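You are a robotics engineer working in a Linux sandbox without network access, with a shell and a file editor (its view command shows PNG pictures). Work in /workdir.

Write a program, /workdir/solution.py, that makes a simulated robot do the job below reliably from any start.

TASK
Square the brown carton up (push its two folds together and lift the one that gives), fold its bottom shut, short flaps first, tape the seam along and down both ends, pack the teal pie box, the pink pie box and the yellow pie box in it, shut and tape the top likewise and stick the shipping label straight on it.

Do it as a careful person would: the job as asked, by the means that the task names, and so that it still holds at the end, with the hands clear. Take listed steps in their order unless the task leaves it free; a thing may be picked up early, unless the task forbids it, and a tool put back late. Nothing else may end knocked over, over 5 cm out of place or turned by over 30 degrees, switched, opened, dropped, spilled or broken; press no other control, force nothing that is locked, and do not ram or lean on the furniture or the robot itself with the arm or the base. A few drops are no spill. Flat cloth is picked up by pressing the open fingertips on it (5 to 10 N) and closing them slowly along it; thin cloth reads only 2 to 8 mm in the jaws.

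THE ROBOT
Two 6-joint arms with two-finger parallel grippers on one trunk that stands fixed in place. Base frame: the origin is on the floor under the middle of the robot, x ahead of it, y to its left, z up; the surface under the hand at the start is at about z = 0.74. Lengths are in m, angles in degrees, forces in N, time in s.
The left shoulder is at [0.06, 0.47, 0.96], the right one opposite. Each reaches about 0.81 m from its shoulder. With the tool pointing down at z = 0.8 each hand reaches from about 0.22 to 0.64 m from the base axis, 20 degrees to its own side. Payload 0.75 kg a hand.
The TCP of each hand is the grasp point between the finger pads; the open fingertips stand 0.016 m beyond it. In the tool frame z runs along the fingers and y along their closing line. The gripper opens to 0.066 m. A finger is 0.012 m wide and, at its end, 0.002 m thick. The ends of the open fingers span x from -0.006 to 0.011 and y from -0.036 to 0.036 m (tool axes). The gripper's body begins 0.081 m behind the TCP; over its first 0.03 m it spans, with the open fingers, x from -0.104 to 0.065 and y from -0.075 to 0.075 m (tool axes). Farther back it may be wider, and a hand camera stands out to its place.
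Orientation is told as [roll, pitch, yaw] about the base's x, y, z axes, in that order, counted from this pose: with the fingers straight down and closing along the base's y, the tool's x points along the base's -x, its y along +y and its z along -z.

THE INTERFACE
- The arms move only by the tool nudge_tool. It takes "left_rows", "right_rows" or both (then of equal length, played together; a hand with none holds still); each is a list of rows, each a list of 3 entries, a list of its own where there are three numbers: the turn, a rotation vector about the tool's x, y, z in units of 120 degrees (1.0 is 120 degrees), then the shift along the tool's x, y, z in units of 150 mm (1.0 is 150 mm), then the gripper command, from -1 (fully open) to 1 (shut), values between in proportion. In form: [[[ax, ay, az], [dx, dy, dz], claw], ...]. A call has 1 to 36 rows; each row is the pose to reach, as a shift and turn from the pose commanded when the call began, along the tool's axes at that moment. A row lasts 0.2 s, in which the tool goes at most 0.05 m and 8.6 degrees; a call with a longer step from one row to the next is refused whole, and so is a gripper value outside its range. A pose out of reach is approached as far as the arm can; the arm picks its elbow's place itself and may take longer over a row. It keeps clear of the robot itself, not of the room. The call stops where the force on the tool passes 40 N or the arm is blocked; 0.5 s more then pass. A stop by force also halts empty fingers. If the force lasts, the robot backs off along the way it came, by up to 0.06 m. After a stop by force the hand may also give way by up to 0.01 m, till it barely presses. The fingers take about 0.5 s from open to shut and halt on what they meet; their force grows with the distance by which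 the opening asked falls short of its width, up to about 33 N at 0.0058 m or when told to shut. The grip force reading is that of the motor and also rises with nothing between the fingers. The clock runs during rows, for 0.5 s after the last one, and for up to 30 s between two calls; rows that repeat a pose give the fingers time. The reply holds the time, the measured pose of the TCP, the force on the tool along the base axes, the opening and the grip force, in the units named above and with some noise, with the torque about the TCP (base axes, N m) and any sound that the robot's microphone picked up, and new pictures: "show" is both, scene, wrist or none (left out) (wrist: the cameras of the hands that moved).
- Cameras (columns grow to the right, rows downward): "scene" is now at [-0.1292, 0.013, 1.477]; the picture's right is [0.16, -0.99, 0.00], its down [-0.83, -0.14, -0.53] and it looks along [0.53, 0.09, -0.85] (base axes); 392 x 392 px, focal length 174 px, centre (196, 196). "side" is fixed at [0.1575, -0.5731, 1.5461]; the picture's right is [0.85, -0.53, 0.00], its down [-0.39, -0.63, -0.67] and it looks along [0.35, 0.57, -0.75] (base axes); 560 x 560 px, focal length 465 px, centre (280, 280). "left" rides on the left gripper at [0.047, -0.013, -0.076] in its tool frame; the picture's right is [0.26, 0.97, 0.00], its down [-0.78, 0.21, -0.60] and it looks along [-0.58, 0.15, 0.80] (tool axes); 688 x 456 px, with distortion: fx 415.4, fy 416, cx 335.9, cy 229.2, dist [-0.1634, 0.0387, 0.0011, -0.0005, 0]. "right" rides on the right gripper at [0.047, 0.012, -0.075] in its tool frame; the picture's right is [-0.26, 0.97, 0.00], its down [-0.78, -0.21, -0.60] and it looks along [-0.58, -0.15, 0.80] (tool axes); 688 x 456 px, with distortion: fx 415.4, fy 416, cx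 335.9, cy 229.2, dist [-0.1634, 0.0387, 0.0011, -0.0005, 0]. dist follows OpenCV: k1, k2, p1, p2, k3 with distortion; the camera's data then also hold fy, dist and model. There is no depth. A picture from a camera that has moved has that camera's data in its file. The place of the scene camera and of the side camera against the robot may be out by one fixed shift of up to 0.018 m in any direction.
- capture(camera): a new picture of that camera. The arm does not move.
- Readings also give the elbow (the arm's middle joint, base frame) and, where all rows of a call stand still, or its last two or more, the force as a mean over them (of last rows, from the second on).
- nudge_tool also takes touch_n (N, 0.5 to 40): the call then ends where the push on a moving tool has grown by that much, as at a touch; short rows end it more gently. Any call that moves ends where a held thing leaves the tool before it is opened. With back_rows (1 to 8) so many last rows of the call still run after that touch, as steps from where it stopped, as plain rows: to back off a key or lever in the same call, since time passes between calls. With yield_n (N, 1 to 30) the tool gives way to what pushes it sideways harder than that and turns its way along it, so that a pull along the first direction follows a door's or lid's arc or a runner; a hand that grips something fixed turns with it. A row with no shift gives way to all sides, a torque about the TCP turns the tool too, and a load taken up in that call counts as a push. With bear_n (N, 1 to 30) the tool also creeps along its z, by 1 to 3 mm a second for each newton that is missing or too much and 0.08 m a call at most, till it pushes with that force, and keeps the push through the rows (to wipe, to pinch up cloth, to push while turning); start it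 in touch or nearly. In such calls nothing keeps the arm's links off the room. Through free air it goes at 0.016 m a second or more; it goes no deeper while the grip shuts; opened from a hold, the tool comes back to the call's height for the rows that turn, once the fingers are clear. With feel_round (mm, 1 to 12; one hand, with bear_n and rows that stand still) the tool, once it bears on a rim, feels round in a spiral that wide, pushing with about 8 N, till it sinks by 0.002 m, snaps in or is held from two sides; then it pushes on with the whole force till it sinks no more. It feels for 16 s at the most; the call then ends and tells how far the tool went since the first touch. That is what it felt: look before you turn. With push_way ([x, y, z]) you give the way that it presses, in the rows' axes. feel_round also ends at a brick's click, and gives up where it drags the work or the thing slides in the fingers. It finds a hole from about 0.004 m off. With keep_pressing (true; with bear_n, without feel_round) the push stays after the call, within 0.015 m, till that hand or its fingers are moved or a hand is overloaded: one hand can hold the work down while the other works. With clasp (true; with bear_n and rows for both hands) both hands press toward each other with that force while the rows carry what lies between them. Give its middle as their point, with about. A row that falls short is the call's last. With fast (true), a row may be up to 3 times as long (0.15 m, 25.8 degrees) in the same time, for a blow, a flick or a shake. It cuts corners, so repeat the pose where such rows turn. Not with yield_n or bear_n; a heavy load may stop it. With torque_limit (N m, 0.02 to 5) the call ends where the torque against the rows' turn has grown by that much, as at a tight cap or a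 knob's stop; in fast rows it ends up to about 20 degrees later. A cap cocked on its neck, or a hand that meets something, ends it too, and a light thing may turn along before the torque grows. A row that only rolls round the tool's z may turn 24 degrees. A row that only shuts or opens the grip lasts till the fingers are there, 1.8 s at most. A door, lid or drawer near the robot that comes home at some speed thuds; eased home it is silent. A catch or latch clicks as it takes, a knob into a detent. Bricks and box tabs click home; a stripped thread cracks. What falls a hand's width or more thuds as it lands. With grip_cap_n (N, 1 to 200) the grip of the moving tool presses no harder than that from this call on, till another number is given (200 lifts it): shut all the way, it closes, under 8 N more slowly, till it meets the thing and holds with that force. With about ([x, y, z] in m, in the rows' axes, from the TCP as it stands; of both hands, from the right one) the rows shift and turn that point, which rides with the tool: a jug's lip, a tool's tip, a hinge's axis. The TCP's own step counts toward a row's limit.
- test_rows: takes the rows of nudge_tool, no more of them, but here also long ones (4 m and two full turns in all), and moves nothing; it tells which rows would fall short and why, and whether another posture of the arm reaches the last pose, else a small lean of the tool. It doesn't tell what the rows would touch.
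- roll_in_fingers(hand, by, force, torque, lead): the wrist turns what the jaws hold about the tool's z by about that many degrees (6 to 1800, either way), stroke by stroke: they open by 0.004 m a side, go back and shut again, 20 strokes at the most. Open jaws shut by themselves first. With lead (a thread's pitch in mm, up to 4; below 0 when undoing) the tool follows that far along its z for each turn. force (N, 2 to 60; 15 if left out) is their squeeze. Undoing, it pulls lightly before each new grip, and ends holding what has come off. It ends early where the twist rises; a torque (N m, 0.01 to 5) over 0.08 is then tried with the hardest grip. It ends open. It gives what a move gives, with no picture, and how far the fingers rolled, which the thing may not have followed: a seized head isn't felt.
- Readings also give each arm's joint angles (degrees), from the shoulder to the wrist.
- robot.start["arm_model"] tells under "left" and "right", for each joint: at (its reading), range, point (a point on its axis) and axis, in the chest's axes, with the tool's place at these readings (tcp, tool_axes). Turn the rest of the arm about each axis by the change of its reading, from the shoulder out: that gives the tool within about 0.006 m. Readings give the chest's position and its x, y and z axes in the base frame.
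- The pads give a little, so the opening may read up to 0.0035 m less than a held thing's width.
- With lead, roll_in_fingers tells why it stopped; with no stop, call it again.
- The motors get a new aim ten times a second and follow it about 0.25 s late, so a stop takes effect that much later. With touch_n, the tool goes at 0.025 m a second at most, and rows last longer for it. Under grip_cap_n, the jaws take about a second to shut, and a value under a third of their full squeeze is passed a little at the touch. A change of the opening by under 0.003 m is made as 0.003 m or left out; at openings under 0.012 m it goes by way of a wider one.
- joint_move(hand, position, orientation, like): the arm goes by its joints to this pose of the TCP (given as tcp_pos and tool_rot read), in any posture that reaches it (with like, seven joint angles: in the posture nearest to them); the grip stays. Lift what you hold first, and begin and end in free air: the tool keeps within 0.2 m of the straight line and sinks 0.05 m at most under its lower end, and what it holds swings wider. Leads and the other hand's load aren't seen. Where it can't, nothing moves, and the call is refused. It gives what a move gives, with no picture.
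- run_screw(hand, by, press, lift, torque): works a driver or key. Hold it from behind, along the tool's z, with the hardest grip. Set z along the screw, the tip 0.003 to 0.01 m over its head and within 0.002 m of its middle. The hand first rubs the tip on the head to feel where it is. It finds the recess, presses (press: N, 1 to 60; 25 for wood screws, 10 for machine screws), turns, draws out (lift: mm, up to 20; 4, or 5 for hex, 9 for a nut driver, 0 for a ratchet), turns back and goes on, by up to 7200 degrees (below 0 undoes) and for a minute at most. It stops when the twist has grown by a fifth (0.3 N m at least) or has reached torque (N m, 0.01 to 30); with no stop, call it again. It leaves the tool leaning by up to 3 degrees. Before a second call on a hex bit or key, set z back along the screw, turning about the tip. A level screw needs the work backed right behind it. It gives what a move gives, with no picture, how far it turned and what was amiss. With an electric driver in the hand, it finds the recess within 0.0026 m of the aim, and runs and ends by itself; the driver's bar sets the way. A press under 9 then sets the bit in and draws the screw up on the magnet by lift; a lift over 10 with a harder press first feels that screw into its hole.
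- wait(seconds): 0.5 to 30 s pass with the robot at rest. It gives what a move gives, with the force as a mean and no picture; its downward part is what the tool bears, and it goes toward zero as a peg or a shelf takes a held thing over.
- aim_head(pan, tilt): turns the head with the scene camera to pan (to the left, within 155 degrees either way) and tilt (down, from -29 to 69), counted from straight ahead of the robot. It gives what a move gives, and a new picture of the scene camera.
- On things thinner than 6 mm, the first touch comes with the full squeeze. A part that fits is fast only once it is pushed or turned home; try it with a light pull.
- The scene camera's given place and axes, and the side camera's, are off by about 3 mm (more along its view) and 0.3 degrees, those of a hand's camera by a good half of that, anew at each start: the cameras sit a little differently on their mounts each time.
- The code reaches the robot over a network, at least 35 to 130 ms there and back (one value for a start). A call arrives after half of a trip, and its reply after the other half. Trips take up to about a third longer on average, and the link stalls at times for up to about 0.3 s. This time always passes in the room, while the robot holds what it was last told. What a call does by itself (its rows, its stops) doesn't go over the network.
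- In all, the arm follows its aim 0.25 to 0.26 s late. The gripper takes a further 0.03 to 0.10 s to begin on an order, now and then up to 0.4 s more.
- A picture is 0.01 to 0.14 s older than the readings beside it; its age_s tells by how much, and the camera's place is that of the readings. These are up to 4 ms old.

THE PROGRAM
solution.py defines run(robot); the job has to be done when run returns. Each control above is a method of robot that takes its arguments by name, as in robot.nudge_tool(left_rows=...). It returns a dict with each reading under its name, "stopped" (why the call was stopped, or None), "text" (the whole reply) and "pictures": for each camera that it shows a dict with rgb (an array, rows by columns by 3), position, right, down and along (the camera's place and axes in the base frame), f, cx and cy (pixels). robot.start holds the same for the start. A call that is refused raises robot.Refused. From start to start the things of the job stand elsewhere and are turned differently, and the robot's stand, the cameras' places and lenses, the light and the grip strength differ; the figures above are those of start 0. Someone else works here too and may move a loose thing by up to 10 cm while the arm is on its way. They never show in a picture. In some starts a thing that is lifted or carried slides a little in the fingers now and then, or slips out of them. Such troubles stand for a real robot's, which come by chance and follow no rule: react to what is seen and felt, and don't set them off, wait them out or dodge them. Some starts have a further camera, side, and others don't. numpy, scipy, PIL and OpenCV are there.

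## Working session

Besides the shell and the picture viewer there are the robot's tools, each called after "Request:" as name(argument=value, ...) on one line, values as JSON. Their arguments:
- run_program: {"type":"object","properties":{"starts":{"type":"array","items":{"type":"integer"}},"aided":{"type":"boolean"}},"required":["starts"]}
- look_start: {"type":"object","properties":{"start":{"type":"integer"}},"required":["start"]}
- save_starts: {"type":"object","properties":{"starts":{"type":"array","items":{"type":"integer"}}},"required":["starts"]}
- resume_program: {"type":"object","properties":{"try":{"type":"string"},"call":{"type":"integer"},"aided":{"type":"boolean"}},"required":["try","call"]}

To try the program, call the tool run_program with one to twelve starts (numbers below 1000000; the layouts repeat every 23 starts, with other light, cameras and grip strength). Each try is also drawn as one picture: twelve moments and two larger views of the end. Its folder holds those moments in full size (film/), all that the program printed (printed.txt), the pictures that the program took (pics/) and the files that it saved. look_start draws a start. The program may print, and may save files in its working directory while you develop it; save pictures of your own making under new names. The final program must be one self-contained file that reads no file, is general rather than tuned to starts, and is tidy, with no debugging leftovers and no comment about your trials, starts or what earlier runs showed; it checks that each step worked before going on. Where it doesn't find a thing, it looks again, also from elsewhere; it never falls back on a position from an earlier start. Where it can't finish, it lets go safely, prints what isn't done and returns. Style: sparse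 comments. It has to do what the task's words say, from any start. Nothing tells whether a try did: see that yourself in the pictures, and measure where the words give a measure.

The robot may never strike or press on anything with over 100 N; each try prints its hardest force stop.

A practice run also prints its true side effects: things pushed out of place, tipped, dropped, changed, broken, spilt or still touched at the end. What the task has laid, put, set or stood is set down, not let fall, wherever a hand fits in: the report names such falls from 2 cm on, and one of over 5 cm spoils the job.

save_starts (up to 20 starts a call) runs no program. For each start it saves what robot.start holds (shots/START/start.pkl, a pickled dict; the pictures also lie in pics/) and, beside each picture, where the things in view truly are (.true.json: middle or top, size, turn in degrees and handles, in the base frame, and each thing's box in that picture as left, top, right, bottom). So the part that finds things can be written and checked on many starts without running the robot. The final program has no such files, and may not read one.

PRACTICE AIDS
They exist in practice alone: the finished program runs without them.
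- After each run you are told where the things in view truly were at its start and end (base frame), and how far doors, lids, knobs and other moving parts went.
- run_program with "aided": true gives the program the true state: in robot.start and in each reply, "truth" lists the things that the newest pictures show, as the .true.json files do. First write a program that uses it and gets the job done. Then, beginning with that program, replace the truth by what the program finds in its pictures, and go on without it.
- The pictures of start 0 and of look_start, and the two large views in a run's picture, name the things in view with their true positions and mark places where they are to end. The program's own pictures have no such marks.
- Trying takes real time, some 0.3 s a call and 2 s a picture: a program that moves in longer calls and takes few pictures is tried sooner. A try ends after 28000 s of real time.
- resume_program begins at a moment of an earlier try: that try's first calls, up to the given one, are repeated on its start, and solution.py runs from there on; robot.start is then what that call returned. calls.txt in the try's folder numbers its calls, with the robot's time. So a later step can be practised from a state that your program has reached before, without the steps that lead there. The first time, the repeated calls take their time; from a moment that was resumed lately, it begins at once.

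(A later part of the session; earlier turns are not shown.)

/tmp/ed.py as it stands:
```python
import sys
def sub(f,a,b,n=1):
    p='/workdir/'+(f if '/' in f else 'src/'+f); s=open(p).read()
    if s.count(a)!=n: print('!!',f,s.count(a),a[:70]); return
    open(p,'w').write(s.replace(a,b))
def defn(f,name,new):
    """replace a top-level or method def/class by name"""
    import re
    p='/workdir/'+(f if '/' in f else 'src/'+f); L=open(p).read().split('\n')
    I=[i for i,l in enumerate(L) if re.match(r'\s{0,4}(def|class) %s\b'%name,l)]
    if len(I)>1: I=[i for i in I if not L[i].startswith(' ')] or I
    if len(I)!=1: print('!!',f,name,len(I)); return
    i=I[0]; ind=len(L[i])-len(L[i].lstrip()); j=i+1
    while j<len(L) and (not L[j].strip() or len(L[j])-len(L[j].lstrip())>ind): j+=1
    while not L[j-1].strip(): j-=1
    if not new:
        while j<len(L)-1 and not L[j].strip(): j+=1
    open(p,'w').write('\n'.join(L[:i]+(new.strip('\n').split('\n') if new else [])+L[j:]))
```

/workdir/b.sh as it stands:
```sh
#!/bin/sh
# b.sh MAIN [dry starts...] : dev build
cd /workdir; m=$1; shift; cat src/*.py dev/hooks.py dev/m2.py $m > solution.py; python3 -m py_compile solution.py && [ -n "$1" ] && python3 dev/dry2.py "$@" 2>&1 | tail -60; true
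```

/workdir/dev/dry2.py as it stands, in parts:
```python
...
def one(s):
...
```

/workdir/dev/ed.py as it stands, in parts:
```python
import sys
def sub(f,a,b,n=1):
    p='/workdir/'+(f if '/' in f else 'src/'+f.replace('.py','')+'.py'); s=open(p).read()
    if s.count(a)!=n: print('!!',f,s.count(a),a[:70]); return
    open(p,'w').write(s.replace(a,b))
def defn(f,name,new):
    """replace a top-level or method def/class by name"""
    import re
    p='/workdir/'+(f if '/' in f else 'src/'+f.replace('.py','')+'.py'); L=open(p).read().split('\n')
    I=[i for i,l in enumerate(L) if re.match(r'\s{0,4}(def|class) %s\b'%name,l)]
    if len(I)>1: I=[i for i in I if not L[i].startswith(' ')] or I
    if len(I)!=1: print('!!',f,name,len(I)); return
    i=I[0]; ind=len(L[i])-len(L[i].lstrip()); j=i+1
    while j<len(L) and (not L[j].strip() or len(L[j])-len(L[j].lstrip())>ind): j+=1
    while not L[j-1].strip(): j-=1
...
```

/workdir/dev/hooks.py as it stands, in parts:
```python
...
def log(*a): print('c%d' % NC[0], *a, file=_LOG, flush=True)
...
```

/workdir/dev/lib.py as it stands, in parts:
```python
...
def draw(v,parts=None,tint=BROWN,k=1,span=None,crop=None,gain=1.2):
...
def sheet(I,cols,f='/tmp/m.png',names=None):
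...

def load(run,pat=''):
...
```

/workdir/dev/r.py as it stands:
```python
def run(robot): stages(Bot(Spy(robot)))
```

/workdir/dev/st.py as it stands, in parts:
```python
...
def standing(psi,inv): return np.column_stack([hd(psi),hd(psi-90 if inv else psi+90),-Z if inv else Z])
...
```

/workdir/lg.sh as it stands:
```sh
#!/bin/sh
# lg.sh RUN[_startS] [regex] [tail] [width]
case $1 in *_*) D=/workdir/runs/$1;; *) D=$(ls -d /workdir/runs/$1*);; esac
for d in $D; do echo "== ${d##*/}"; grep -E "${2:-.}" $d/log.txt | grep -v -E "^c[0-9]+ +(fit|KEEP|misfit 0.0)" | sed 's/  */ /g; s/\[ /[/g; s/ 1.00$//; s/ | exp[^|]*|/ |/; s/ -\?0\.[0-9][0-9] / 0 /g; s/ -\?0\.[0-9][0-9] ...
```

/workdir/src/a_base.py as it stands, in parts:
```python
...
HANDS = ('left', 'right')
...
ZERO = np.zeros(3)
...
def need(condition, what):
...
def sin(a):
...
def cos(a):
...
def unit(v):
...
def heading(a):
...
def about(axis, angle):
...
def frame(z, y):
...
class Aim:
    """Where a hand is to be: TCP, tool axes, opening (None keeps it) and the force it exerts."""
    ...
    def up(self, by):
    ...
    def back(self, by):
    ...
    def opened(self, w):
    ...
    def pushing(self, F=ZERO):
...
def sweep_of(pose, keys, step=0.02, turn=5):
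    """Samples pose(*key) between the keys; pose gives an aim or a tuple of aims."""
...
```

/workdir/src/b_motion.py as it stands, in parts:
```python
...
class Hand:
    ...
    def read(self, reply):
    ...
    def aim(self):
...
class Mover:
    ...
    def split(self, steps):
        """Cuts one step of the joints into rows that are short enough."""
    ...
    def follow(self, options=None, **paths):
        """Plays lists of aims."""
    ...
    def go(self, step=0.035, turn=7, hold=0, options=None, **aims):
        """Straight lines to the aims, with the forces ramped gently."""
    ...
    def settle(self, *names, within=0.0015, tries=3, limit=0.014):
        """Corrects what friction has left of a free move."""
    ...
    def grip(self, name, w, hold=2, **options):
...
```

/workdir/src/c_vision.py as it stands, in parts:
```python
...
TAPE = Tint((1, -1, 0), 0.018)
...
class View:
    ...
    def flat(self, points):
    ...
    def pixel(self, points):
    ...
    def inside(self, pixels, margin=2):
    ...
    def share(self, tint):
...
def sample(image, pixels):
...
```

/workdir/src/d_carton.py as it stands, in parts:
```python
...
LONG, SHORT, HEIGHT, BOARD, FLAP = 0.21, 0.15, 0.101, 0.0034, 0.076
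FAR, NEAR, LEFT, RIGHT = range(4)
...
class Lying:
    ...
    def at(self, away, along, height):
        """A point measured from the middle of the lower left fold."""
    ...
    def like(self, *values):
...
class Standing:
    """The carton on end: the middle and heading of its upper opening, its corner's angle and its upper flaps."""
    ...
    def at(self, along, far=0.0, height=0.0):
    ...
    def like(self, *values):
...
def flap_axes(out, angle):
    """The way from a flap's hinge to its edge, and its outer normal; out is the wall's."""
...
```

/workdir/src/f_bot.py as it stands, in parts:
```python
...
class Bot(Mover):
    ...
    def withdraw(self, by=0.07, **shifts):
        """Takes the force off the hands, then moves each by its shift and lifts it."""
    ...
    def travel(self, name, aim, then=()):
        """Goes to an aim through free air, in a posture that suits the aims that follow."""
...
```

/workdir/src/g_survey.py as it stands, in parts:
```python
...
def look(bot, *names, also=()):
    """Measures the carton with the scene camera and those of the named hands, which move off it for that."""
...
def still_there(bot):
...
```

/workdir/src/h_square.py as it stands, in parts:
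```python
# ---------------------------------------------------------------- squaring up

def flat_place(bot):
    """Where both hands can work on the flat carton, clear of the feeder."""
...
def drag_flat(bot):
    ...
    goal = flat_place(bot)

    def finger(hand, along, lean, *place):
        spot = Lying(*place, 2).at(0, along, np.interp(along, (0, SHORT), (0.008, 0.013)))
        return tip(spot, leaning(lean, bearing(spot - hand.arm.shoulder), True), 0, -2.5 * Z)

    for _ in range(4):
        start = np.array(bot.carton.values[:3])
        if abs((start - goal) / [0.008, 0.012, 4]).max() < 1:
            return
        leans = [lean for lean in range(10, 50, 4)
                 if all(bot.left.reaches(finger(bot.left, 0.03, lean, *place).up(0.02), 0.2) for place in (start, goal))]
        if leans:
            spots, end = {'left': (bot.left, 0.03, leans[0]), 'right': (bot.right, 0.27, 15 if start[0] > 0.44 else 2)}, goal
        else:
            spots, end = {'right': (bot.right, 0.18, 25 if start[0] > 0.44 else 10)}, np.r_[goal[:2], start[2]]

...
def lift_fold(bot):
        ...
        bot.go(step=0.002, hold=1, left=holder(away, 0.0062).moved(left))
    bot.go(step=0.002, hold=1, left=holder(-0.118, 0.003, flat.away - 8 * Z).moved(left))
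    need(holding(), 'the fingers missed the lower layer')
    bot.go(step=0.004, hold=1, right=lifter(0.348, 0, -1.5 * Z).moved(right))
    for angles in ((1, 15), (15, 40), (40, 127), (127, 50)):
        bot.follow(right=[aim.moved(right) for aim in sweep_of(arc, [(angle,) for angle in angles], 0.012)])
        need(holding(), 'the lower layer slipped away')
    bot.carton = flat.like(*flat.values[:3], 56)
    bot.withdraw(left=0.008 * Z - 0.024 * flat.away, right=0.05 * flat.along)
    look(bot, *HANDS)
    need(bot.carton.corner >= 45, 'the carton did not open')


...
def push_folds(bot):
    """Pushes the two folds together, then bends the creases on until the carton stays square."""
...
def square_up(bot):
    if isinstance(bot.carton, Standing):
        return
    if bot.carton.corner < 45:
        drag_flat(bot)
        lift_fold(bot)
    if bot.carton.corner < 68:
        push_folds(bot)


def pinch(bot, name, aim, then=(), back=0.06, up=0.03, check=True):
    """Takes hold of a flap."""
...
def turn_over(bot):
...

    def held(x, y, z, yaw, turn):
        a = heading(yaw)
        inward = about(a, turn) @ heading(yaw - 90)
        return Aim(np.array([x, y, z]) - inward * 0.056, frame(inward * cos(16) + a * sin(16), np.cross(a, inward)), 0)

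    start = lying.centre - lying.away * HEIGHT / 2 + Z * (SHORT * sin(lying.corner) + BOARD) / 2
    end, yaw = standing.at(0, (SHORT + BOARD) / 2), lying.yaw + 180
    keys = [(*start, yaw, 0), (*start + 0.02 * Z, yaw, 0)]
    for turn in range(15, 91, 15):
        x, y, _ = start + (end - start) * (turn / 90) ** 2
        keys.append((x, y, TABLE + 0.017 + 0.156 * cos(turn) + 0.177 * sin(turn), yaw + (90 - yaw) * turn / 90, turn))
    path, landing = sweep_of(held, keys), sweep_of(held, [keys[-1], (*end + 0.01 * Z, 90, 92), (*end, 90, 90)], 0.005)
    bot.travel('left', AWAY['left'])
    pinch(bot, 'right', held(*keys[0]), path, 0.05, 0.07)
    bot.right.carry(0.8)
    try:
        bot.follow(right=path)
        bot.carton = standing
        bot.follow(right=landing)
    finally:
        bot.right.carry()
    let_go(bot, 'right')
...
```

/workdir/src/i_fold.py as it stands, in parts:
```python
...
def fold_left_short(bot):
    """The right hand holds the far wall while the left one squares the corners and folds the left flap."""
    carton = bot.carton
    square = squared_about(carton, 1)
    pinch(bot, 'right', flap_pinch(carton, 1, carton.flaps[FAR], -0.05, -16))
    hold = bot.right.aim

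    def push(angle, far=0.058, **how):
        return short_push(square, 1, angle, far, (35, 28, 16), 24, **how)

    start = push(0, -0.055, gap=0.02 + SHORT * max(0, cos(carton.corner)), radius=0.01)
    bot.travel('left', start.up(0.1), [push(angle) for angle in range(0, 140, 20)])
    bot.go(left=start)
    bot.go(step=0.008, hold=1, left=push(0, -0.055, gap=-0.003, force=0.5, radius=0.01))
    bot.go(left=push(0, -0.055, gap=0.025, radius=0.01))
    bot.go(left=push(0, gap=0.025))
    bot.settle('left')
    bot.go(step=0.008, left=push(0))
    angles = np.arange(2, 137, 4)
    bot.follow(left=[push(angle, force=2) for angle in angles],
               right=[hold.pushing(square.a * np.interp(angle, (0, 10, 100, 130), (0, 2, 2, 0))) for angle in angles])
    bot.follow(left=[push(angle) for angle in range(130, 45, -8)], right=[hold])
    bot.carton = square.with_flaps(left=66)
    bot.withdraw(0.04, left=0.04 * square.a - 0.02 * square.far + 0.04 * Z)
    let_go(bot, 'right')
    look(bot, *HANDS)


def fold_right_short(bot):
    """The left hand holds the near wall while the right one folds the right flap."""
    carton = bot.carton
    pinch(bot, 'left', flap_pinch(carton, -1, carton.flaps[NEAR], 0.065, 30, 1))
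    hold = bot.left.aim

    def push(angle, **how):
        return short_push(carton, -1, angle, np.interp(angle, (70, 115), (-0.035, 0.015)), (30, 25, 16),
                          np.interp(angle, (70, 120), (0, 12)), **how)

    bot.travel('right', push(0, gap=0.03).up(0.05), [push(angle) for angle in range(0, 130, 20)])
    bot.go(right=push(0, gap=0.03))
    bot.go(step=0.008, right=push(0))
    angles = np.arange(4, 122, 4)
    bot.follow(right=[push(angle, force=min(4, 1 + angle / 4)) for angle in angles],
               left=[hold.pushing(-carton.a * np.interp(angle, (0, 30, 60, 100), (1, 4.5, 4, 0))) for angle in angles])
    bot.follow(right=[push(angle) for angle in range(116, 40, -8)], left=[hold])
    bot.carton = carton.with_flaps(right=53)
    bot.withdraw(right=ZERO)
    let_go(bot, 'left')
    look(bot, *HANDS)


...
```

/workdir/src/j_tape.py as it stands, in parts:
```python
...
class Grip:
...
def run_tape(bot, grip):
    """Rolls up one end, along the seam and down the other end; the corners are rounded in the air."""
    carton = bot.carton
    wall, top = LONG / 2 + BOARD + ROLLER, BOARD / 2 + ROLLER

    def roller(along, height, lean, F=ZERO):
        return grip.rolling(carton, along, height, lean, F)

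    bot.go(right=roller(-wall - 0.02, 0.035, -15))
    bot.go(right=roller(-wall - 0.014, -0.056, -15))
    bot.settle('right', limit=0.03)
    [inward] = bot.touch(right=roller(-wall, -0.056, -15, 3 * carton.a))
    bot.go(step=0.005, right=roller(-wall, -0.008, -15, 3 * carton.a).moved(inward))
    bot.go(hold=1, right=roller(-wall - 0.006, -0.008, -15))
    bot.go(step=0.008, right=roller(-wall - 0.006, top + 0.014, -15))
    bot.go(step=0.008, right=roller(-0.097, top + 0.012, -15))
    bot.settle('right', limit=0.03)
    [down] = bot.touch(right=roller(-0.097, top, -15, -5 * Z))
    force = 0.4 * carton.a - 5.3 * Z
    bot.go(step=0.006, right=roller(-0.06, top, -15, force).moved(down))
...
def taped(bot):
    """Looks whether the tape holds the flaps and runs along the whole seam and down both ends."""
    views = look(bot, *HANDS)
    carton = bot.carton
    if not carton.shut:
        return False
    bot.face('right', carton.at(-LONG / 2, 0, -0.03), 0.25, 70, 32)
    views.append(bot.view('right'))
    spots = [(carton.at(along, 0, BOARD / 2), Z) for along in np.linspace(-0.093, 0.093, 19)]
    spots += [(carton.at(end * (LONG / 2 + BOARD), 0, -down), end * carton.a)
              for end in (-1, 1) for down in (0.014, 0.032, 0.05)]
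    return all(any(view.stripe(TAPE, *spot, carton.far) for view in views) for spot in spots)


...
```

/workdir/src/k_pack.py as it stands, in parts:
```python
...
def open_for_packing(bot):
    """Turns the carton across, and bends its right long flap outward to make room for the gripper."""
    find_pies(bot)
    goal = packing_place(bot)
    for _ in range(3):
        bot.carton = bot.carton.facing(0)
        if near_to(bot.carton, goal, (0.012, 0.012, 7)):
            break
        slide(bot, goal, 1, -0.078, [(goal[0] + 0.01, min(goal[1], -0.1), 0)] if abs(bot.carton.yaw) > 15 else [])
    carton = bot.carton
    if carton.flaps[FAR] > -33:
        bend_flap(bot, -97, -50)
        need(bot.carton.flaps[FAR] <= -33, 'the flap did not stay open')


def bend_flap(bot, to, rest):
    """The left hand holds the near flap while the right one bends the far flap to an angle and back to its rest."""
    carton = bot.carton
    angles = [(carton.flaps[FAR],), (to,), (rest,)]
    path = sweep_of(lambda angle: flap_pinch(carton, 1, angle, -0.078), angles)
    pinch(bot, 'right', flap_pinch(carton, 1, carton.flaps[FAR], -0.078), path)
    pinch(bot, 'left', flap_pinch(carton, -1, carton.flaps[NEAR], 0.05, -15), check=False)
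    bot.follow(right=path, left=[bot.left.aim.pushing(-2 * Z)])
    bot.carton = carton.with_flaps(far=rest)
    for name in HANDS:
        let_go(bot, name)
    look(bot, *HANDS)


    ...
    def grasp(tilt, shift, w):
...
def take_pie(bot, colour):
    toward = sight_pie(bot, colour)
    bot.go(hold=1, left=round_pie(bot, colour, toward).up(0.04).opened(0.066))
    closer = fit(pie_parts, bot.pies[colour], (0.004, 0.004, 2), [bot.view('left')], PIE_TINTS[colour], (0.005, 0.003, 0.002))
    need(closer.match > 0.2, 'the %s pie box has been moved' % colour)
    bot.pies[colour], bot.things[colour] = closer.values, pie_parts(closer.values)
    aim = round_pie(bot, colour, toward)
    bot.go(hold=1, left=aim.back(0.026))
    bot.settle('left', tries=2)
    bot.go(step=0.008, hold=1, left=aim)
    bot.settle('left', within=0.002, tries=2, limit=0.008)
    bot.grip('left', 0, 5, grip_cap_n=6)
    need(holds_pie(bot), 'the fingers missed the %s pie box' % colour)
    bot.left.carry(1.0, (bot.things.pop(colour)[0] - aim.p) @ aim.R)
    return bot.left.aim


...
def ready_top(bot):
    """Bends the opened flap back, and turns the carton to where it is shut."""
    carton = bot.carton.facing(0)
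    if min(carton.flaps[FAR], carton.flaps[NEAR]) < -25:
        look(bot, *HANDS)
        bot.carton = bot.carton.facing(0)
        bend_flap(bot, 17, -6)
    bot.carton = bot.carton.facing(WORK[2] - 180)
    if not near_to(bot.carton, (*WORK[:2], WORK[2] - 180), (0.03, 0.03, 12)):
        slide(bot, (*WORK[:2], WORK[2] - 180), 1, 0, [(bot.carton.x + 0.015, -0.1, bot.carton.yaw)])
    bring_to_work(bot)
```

View /tmp/m.png

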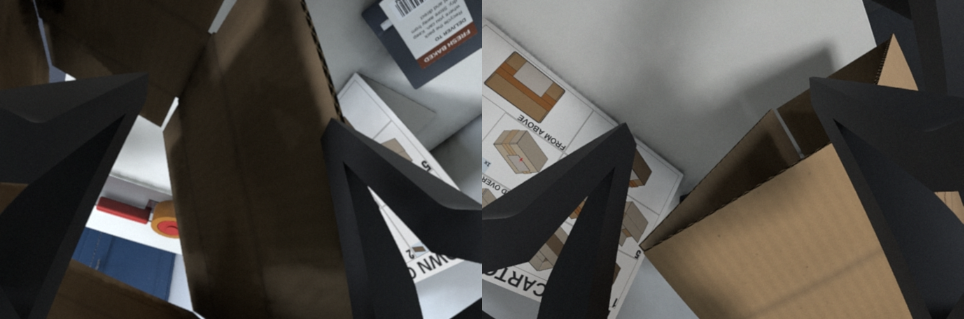

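```bash
cd /workdir && ./mv.sh 077_start19 152 161 q | cut -c1-100; python3 dev/moved.py 077; sed -n 105,112p src/c_vision.py; ls runs/077_start3/v | grep -E "^03[0-2]" | tr '\n' ' '; cat dev/bench.py | head -12 | cut -c1-220; ./lg.sh 077_start3 'touch|taped|FIT rs' 30 100 | sed -n 3,9p
```

```text
155 L1077 l 354,452,1075 F7,-1,3 w66 q4,-12,100,-1,93,3
156 L1077 r 329,-174,967 F-0,2,2 w40 q74,16,138,-114,81,65
158 L1449 r 342,-171,900 F-1,-5,6 w40 q72,32,135,-118,86,77
159 L1450 r 378,-161,898 F-4,-5,4 w40 q66,33,130,-123,83,75
160 L474 r 378,-161,897 F-3,-5,3 w0 q66,33,130,-123,83,75
077_start10 
077_start15 
077_start17 0312 tapeg 3,-9,0,-3 | 0669 tapeg 4,-8,0,0
077_start19 0071 pieb -1,11,0,-1 | 0071 pieb 0,11,0,-1 | 0071 pieb 1,11,0,-1 | 0071 ordert 0,11,0,-1
077_start3 0316 tapeg 3,-9,0,-3 | 0399 tapeg 10,-8,0,0 | 0483 tapeg 8,-5,2,0
077_start4 
    def stripe(self, tint, spot, normal, across):
        """Whether a spot on a face shows more of the tint than the face does on both sides of it."""
        along = np.cross(normal, across) * np.linspace(-0.003, 0.003, 5)[:, None]
        pixels = self.pixel(spot + along + across * np.array([-0.044, -0.04, -0.01, 0, 0.01, 0.04, 0.044])[:, None, None])
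        if unit(self.p - spot) @ normal < 0.15 or not self.inside(pixels).all() or sample(self.hidden, pixels).any():
            return False
        shares = sample(self.share(tint), pixels)
        return shares[2:5].mean() - shares[[0, 1, 5, 6]].mean() > tint.share
0312_shut_tape_scene.pkl 0313_shut_tape_left.pkl 0314_shut_tape_right.pkl 0316_shut_tape_right.pkl 0321_shut_tape_scene.pkl 0322_shut_tape_left.pkl 0323_shut_tape_right.pkl 0326_shut_tape_scene.pkl 0327_shut_tape_left.pkl 0328_shut_tape_right.pkl exec(open('/workdir/dev/lib.py').read())
import re
PAR=eval(os.environ.get('PAR','0'))
def cases(runs):
    out=[]
    for run in runs:
        L=open('/workdir/runs/%s/log.txt'%run).read(); b=state(run,'calibrate'); al=None
        if not hasattr(b,'align'):
            t=[v.truth['C'][0] for v in load(run,'calibrate_scene') if 'C' in v.truth][0]; al=(np.r_[t['centre'][:2],0],b.carton.yaw-t['yaw'],np.r_[b.carton.values[:2],0])
        for m in re.finditer(r'c(\d+) look (\S+) s\S* \| exp (.*?) \| got (.*?) \| true (.*)',L):
            if 'None' in m[5]: continue
            e,t=[np.array([float(x) for x in m[i].split()]) for i in (3,5)]; e[:2]/=1e3; t[:2]/=1e3; t=t[:-1]; c=int(m[1])
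c81 touch {'l': 2.1, 'r': 1.4}
c265 FIT rs [49.127 -0.1854 -0.008 ] sd [0.4994 0.0015 0.0008] m0.59 n 71 0.1s
c272 touch {'r': 10.9}
c280 touch {'r': -1.4}
c295 touch {'r': 8.5}
c316 taped False
c330 taped False
```

```bash
cd /workdir && cat > dev/stripes.py <<'E'
exec(open('/workdir/dev/lib.py').read())
import re
def val(s,tint,spot,normal,across):
    along = np.cross(normal, across) * np.linspace(-0.003, 0.003, 5)[:, None]
    px = s.pixel(spot + along + across * np.array([-0.044, -0.04, -0.01, 0, 0.01, 0.04, 0.044])[:, None, None])
    if unit(s.p - spot) @ normal < 0.15: return -9
    if not s.inside(px).all(): return -8
    if sample(s.hidden, px).any(): return -7
    sh = sample(s.share(tint), px); return (sh[2:5].mean() - sh[[0, 1, 5, 6]].mean())/tint.share
for d in sorted(sum([glob.glob('/workdir/runs/%s*'%a) for a in sys.argv[1:]],[])):
    run=d.split('/')[-1]; L=open(d+'/log.txt').read()
    for m in re.finditer(r'c(\d+) taped (\w+)',L):
        c=int(m[1]); V=[v for k in range(c-4,c+1) for v in load(run,'%04d'%k)]
        g=[float(x) for x in re.findall(r'got (.*?) \|',L[:m.start()])[-1].split()]; C=Standing(g[0]/1e3,g[1]/1e3,*g[2:],inverted='tape2' not in V[0].file)
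        spots = [(C.at(a, 0, BOARD / 2), Z) for a in np.linspace(-0.093, 0.093, 19)]+[(C.at(e * (LONG / 2 + BOARD), 0, -dn), e * C.a) for e in (-1, 1) for dn in (0.014, 0.032, 0.05)]
        r=[max(val(v,TAPE,*s,C.far) for v in V) for s in spots]; print(run,c,m[2],'top %.1f'%min(r[:19]),np.round(r[19:],1))
E
python3 dev/stripes.py 077 076; python3 - <<'E'
exec(open('dev/lib.py').read())
V=load('077_start3','0313')+load('077_start3','0316')+load('077_start19','0157')
sheet([draw(V[0],k=.7),draw(V[1],k=.7),draw(V[2],k=2.5,crop=(np.array([.45,-.15,.8]),(400,320)))],3)
E
```

```text
076_start15 322 False top 4.5 [ 3.4  2.8  3.3  1.  -0.1  0.2]
076_start15 355 False top 5.0 [3.9 3.4 3.2 1.6 0.  0.1]
076_start15 429 True top 5.0 [3.9 3.4 3.4 5.2 4.2 4.6]
076_start17 349 True top 5.1 [3.9 3.5 3.4 5.3 5.3 4.9]
076_start20 326 True top 5.2 [4.2 4.  4.2 6.  6.2 5.7]
076_start20 639 True top 5.2 [4.1 3.8 3.6 5.5 5.2 5. ]
077_start15 309 True top 4.9 [3.9 3.6 3.4 4.3 3.5 3.9]
077_start15 612 True top 4.8 [3.4 2.7 2.6 3.8 3.2 2.7]
077_start17 312 True top 5.1 [4.  3.5 3.5 5.2 5.3 5.2]
077_start17 669 True top 5.1 [3.1 2.9 2.9 4.4 1.9 1.7]
077_start3 316 False top 5.1 [3.7 3.1 0.  5.1 4.5 4.4]
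077_start3 330 False top 5.1 [ 3.6  3.  -0.   5.9  5.4  5.8]
077_start3 399 False top 5.1 [3.4 3.2 0.  5.6 4.7 5.3]
077_start3 413 False top 5.2 [3.6 3.4 0.1 5.4 5.3 5.3]
077_start3 483 False top 5.2 [3.5 3.1 0.1 6.1 5.1 5.1]
```

View /tmp/m.png

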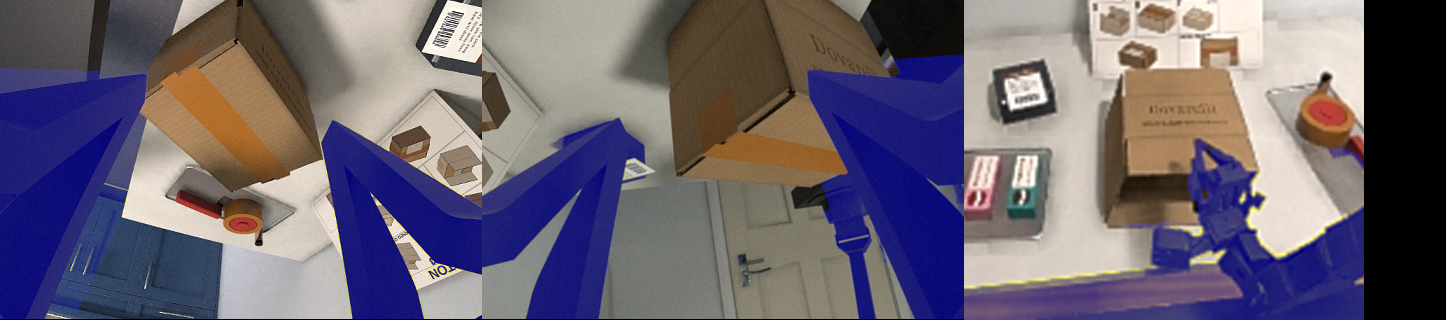

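```bash
cd /workdir; cat > /tmp/e.py <<'E'
exec(open('/workdir/dev/ed.py').read())
sub('j_tape',"roller(-wall - 0.014, -0.056, -15)","roller(-wall - 0.014, -0.064, -15)")
sub('j_tape',"roller(-wall, -0.056, -15, 3","roller(-wall, -0.064, -15, 3")
sub('j_tape',"for down in (0.014, 0.032, 0.05)]","for down in (0.014, 0.028, 0.042)]")
sub('h_square','''    bot.withdraw(left=0.008 * Z - 0.024 * flat.away, right=0.05 * flat.along)
''','''    bot.go(left=bot.left.aim.pushing())
    bot.go(hold=2, left=bot.left.aim.up(0.005).opened(0.012))
    bot.withdraw(left=0.004 * Z - 0.026 * flat.away, right=0.05 * flat.along)
''')
defn('h_square','pinch',''); defn('h_square','let_go',''); defn('i_fold','slide',''); defn('i_fold','near_to','')
sub('h_square','''# ---------------------------------------------------------------- squaring up

''','''# ---------------------------------------------------------------- holding the carton by a flap

def flap_pinch(carton, side, angle=None, along=0.0, lean=0, flip=-1, F=ZERO):
    """The jaws round a long flap of the standing carton: side is 1 for the far one and -1 for the near one."""
    if angle is None:
        angle = carton.flaps[FAR if side > 0 else NEAR]
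    edge, normal = flap_axes(carton.far * side, angle)
    hinge = carton.at(along - side * SHORT / 2 * cos(carton.corner), side * SHORT / 2 * sin(carton.corner))
    R = frame(-edge * cos(lean) - carton.a * sin(lean), flip * side * normal)
    return Aim(hinge + edge * 0.055 + normal * BOARD / 2, R, 0, F)


def hinge_pinch(x, y, z, yaw, turn):
    """The jaws round a flap whose hinge has its middle at (x, y, z); the flap is level at turn 0 and upright at 90."""
    a = heading(yaw)
    inward = about(a, turn) @ heading(yaw - 90)
    return Aim(np.array([x, y, z]) - inward * 0.056, frame(inward * cos(16) + a * sin(16), np.cross(a, inward)), 0)


def upper_hinge(lying):
    middle = lying.centre - lying.away * HEIGHT / 2 + Z * (SHORT * sin(lying.corner) + BOARD) / 2
    return (*middle, lying.yaw + 180, 0)


def pinch(bot, name, aim, then=(), check=True):
    ready = aim.pushing().opened(0.04)
    bot.travel(name, ready.back(0.06).up(0.03), [aim, *then])
    if check:
        still_there(bot)
    bot.go(**{name: ready.back(0.056)})
    bot.go(step=0.015, **{name: ready})
    bot.settle(name)
    bot.grip(name, 0, 3, grip_cap_n=200)
    need(0.001 < bot.hands[name].width < 0.006, 'the fingers missed the flap')


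def let_go(bot, name):
    hand = bot.hands[name]
    bot.go(hold=1, **{name: hand.aim.pushing().opened(0.025)})
    bot.go(**{name: hand.aim.back(0.06)})


def slide(bot, goal, grasp=partial(flap_pinch, side=-1), via=()):
    """Drags the carton to the goal (x, y, yaw); grasp(carton) is the right hand's aim."""
    carton = bot.carton
    path = sweep_of(lambda *place: grasp(carton.like(*place)), [carton.values[:3], *via, goal], 0.012, 4)
    pinch(bot, 'right', grasp(carton), path)
    bot.follow(right=path)
    bot.settle('right', within=0.002, limit=0.03)
    bot.carton = carton.like(*goal)
    let_go(bot, 'right')
    look(bot, *HANDS)


def near_to(carton, goal, within):
    return (abs(np.subtract(carton.values[:3], goal)) < within).all()


# ---------------------------------------------------------------- squaring up

''')
defn('i_fold','flap_pinch','')
sub('h_square',"if abs((start - goal) / [0.008, 0.012, 4]).max() < 1:","if near_to(bot.carton, goal, (0.008, 0.012, 4)):")
sub('h_square','''    if bot.carton.corner < 68:
        push_folds(bot)
''','''    if bot.carton.corner < 68:
        if not near_to(bot.carton, flat_place(bot) - [0, 0.035, 0], (0.02, 0.06, 8)):
            slide(bot, flat_place(bot), lambda lying: hinge_pinch(*upper_hinge(lying)))
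        push_folds(bot)
''')
sub('h_square','''
    def held(x, y, z, yaw, turn):
        a = heading(yaw)
        inward = about(a, turn) @ heading(yaw - 90)
        return Aim(np.array([x, y, z]) - inward * 0.056, frame(inward * cos(16) + a * sin(16), np.cross(a, inward)), 0)

    start = lying.centre - lying.away * HEIGHT / 2 + Z * (SHORT * sin(lying.corner) + BOARD) / 2
    end, yaw = standing.at(0, (SHORT + BOARD) / 2), lying.yaw + 180
''','''    start, end, yaw = np.array(upper_hinge(lying)[:3]), standing.at(0, (SHORT + BOARD) / 2), lying.yaw + 180
''')
sub('h_square','''    path, landing = sweep_of(held, keys), sweep_of(held, [keys[-1], (*end + 0.01 * Z, 90, 92), (*end, 90, 90)], 0.005)
''','''    path = sweep_of(hinge_pinch, keys)
    landing = sweep_of(hinge_pinch, [keys[-1], (*end + 0.01 * Z, 90, 92), (*end, 90, 90)], 0.005)
''')
sub('h_square',"pinch(bot, 'right', held(*keys[0]), path, 0.05, 0.07)","pinch(bot, 'right', hinge_pinch(*keys[0]), path)")
sub('i_fold',"flap_pinch(carton, 1, carton.flaps[FAR], -0.05, -16)","flap_pinch(carton, 1, along=-0.05, lean=-16)")
sub('i_fold',"flap_pinch(carton, -1, carton.flaps[NEAR], 0.065, 30, 1)","flap_pinch(carton, -1, along=0.065, lean=30, flip=1)")
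sub('k_pack','''        slide(bot, goal, 1, -0.078, [(goal[0] + 0.01, min(goal[1], -0.1), 0)] if abs(bot.carton.yaw) > 15 else [])
''','''        via = [(goal[0] + 0.01, min(goal[1], -0.1), 0)] if abs(bot.carton.yaw) > 15 else []
        slide(bot, goal, partial(flap_pinch, side=1, along=-0.078), via)
''')
sub('k_pack',"flap_pinch(carton, 1, carton.flaps[FAR], -0.078)","flap_pinch(carton, 1, along=-0.078)")
sub('k_pack',"flap_pinch(carton, -1, carton.flaps[NEAR], 0.05, -15)","flap_pinch(carton, -1, along=0.05, lean=-15)")
sub('k_pack',"WORK[2] - 180), 1, 0, [(bot","WORK[2] - 180), partial(flap_pinch, side=1), [(bot")
E
python3 /tmp/e.py; grep -n "flap_pinch(" src/*.py | grep -v "def " | cut -c1-140;  ./lg.sh 077 'FIT l ' 9 130; export OMP_NUM_THREADS=1; ./b.sh dev/r.py && python3 dev/dry2.py 17 0 | cut -c1-400
```

```text
src/i_fold.py:27:    pinch(bot, 'right', flap_pinch(carton, 1, along=-0.05, lean=-16))
src/i_fold.py:54:    pinch(bot, 'left', flap_pinch(carton, -1, along=0.065, lean=30, flip=1))
src/i_fold.py:193:        return flap_pinch(carton, 1, angle, 0.09, 50, F=-down * Z)
src/k_pack.py:42:    path = sweep_of(lambda angle: flap_pinch(carton, 1, angle, -0.078), angles)
src/k_pack.py:43:    pinch(bot, 'right', flap_pinch(carton, 1, along=-0.078), path)
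src/k_pack.py:44:    pinch(bot, 'left', flap_pinch(carton, -1, along=0.05, lean=-15), check=False)
== 077_start10
== 077_start15
c374 FIT l [0.4555 0.2168 93.2889] sd [0.0008 0.0011 0.2521] m0.71 n 22 0.0s
c401 FIT l [0.3755 0.2119 93.2247] sd [0.0008 0.0009 0.2646] m1.00 n 33 0.0s
c434 FIT l [0.2963 0.2085 93.0462] sd [0.0008 0.0009 0.2562] m1.00 n 35 0.0s
== 077_start17
c379 FIT l [0.5164 0.2409 83.7566] sd [0.0008 0.0008 0.2651] m1.00 n 33 0.0s
c410 FIT l [0.4368 0.2495 83.804 ] sd [0.0008 0.0008 0.2665] m1.00 n 33 0.0s
c447 FIT l [0.3572 0.2581 83.7329] sd [0.0009 0.0008 0.259 ] m0.91 n 31 0.0s
c487 FIT l [0.3577 0.2568 83.9503] sd [0.0008 0.0008 0.2635] m0.94 n 31 0.0s
== 077_start19
== 077_start3
== 077_start4
The carton is packed, taped and labelled.
17 c638 lift_fold:1427 r:gun 2 | lift_fold:1428 r:gun 2 | lift_fold:1434 r:gun 4 | shut_long:1748 rshort 12 | take_gun:1828 r:gun -11 | take_pie:2067 l:teal -16 l:pink -16 l:yellow -16 | take_gun:1828b r:gun -11 | take_labe:2187 l:feeder -6 | take_labe:2189 l:feeder -2
The carton is packed, taped and labelled.
0 c647 shut_long:1748 rshort 12 | take_gun:1828 r:gun -11 | take_pie:2067 l:teal -16 l:pink -16 l:yellow -16 | take_gun:1828b r:gun -11 | take_labe:2187 l:feeder -6 | take_labe:2189 l:feeder -2
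```

```bash
cd /workdir && sed -i 's/need(closer.match > 0.2, /need(closer.match > 0.4, /' src/k_pack.py && ./b.sh dev/r.py
```

```text
(no output)
```

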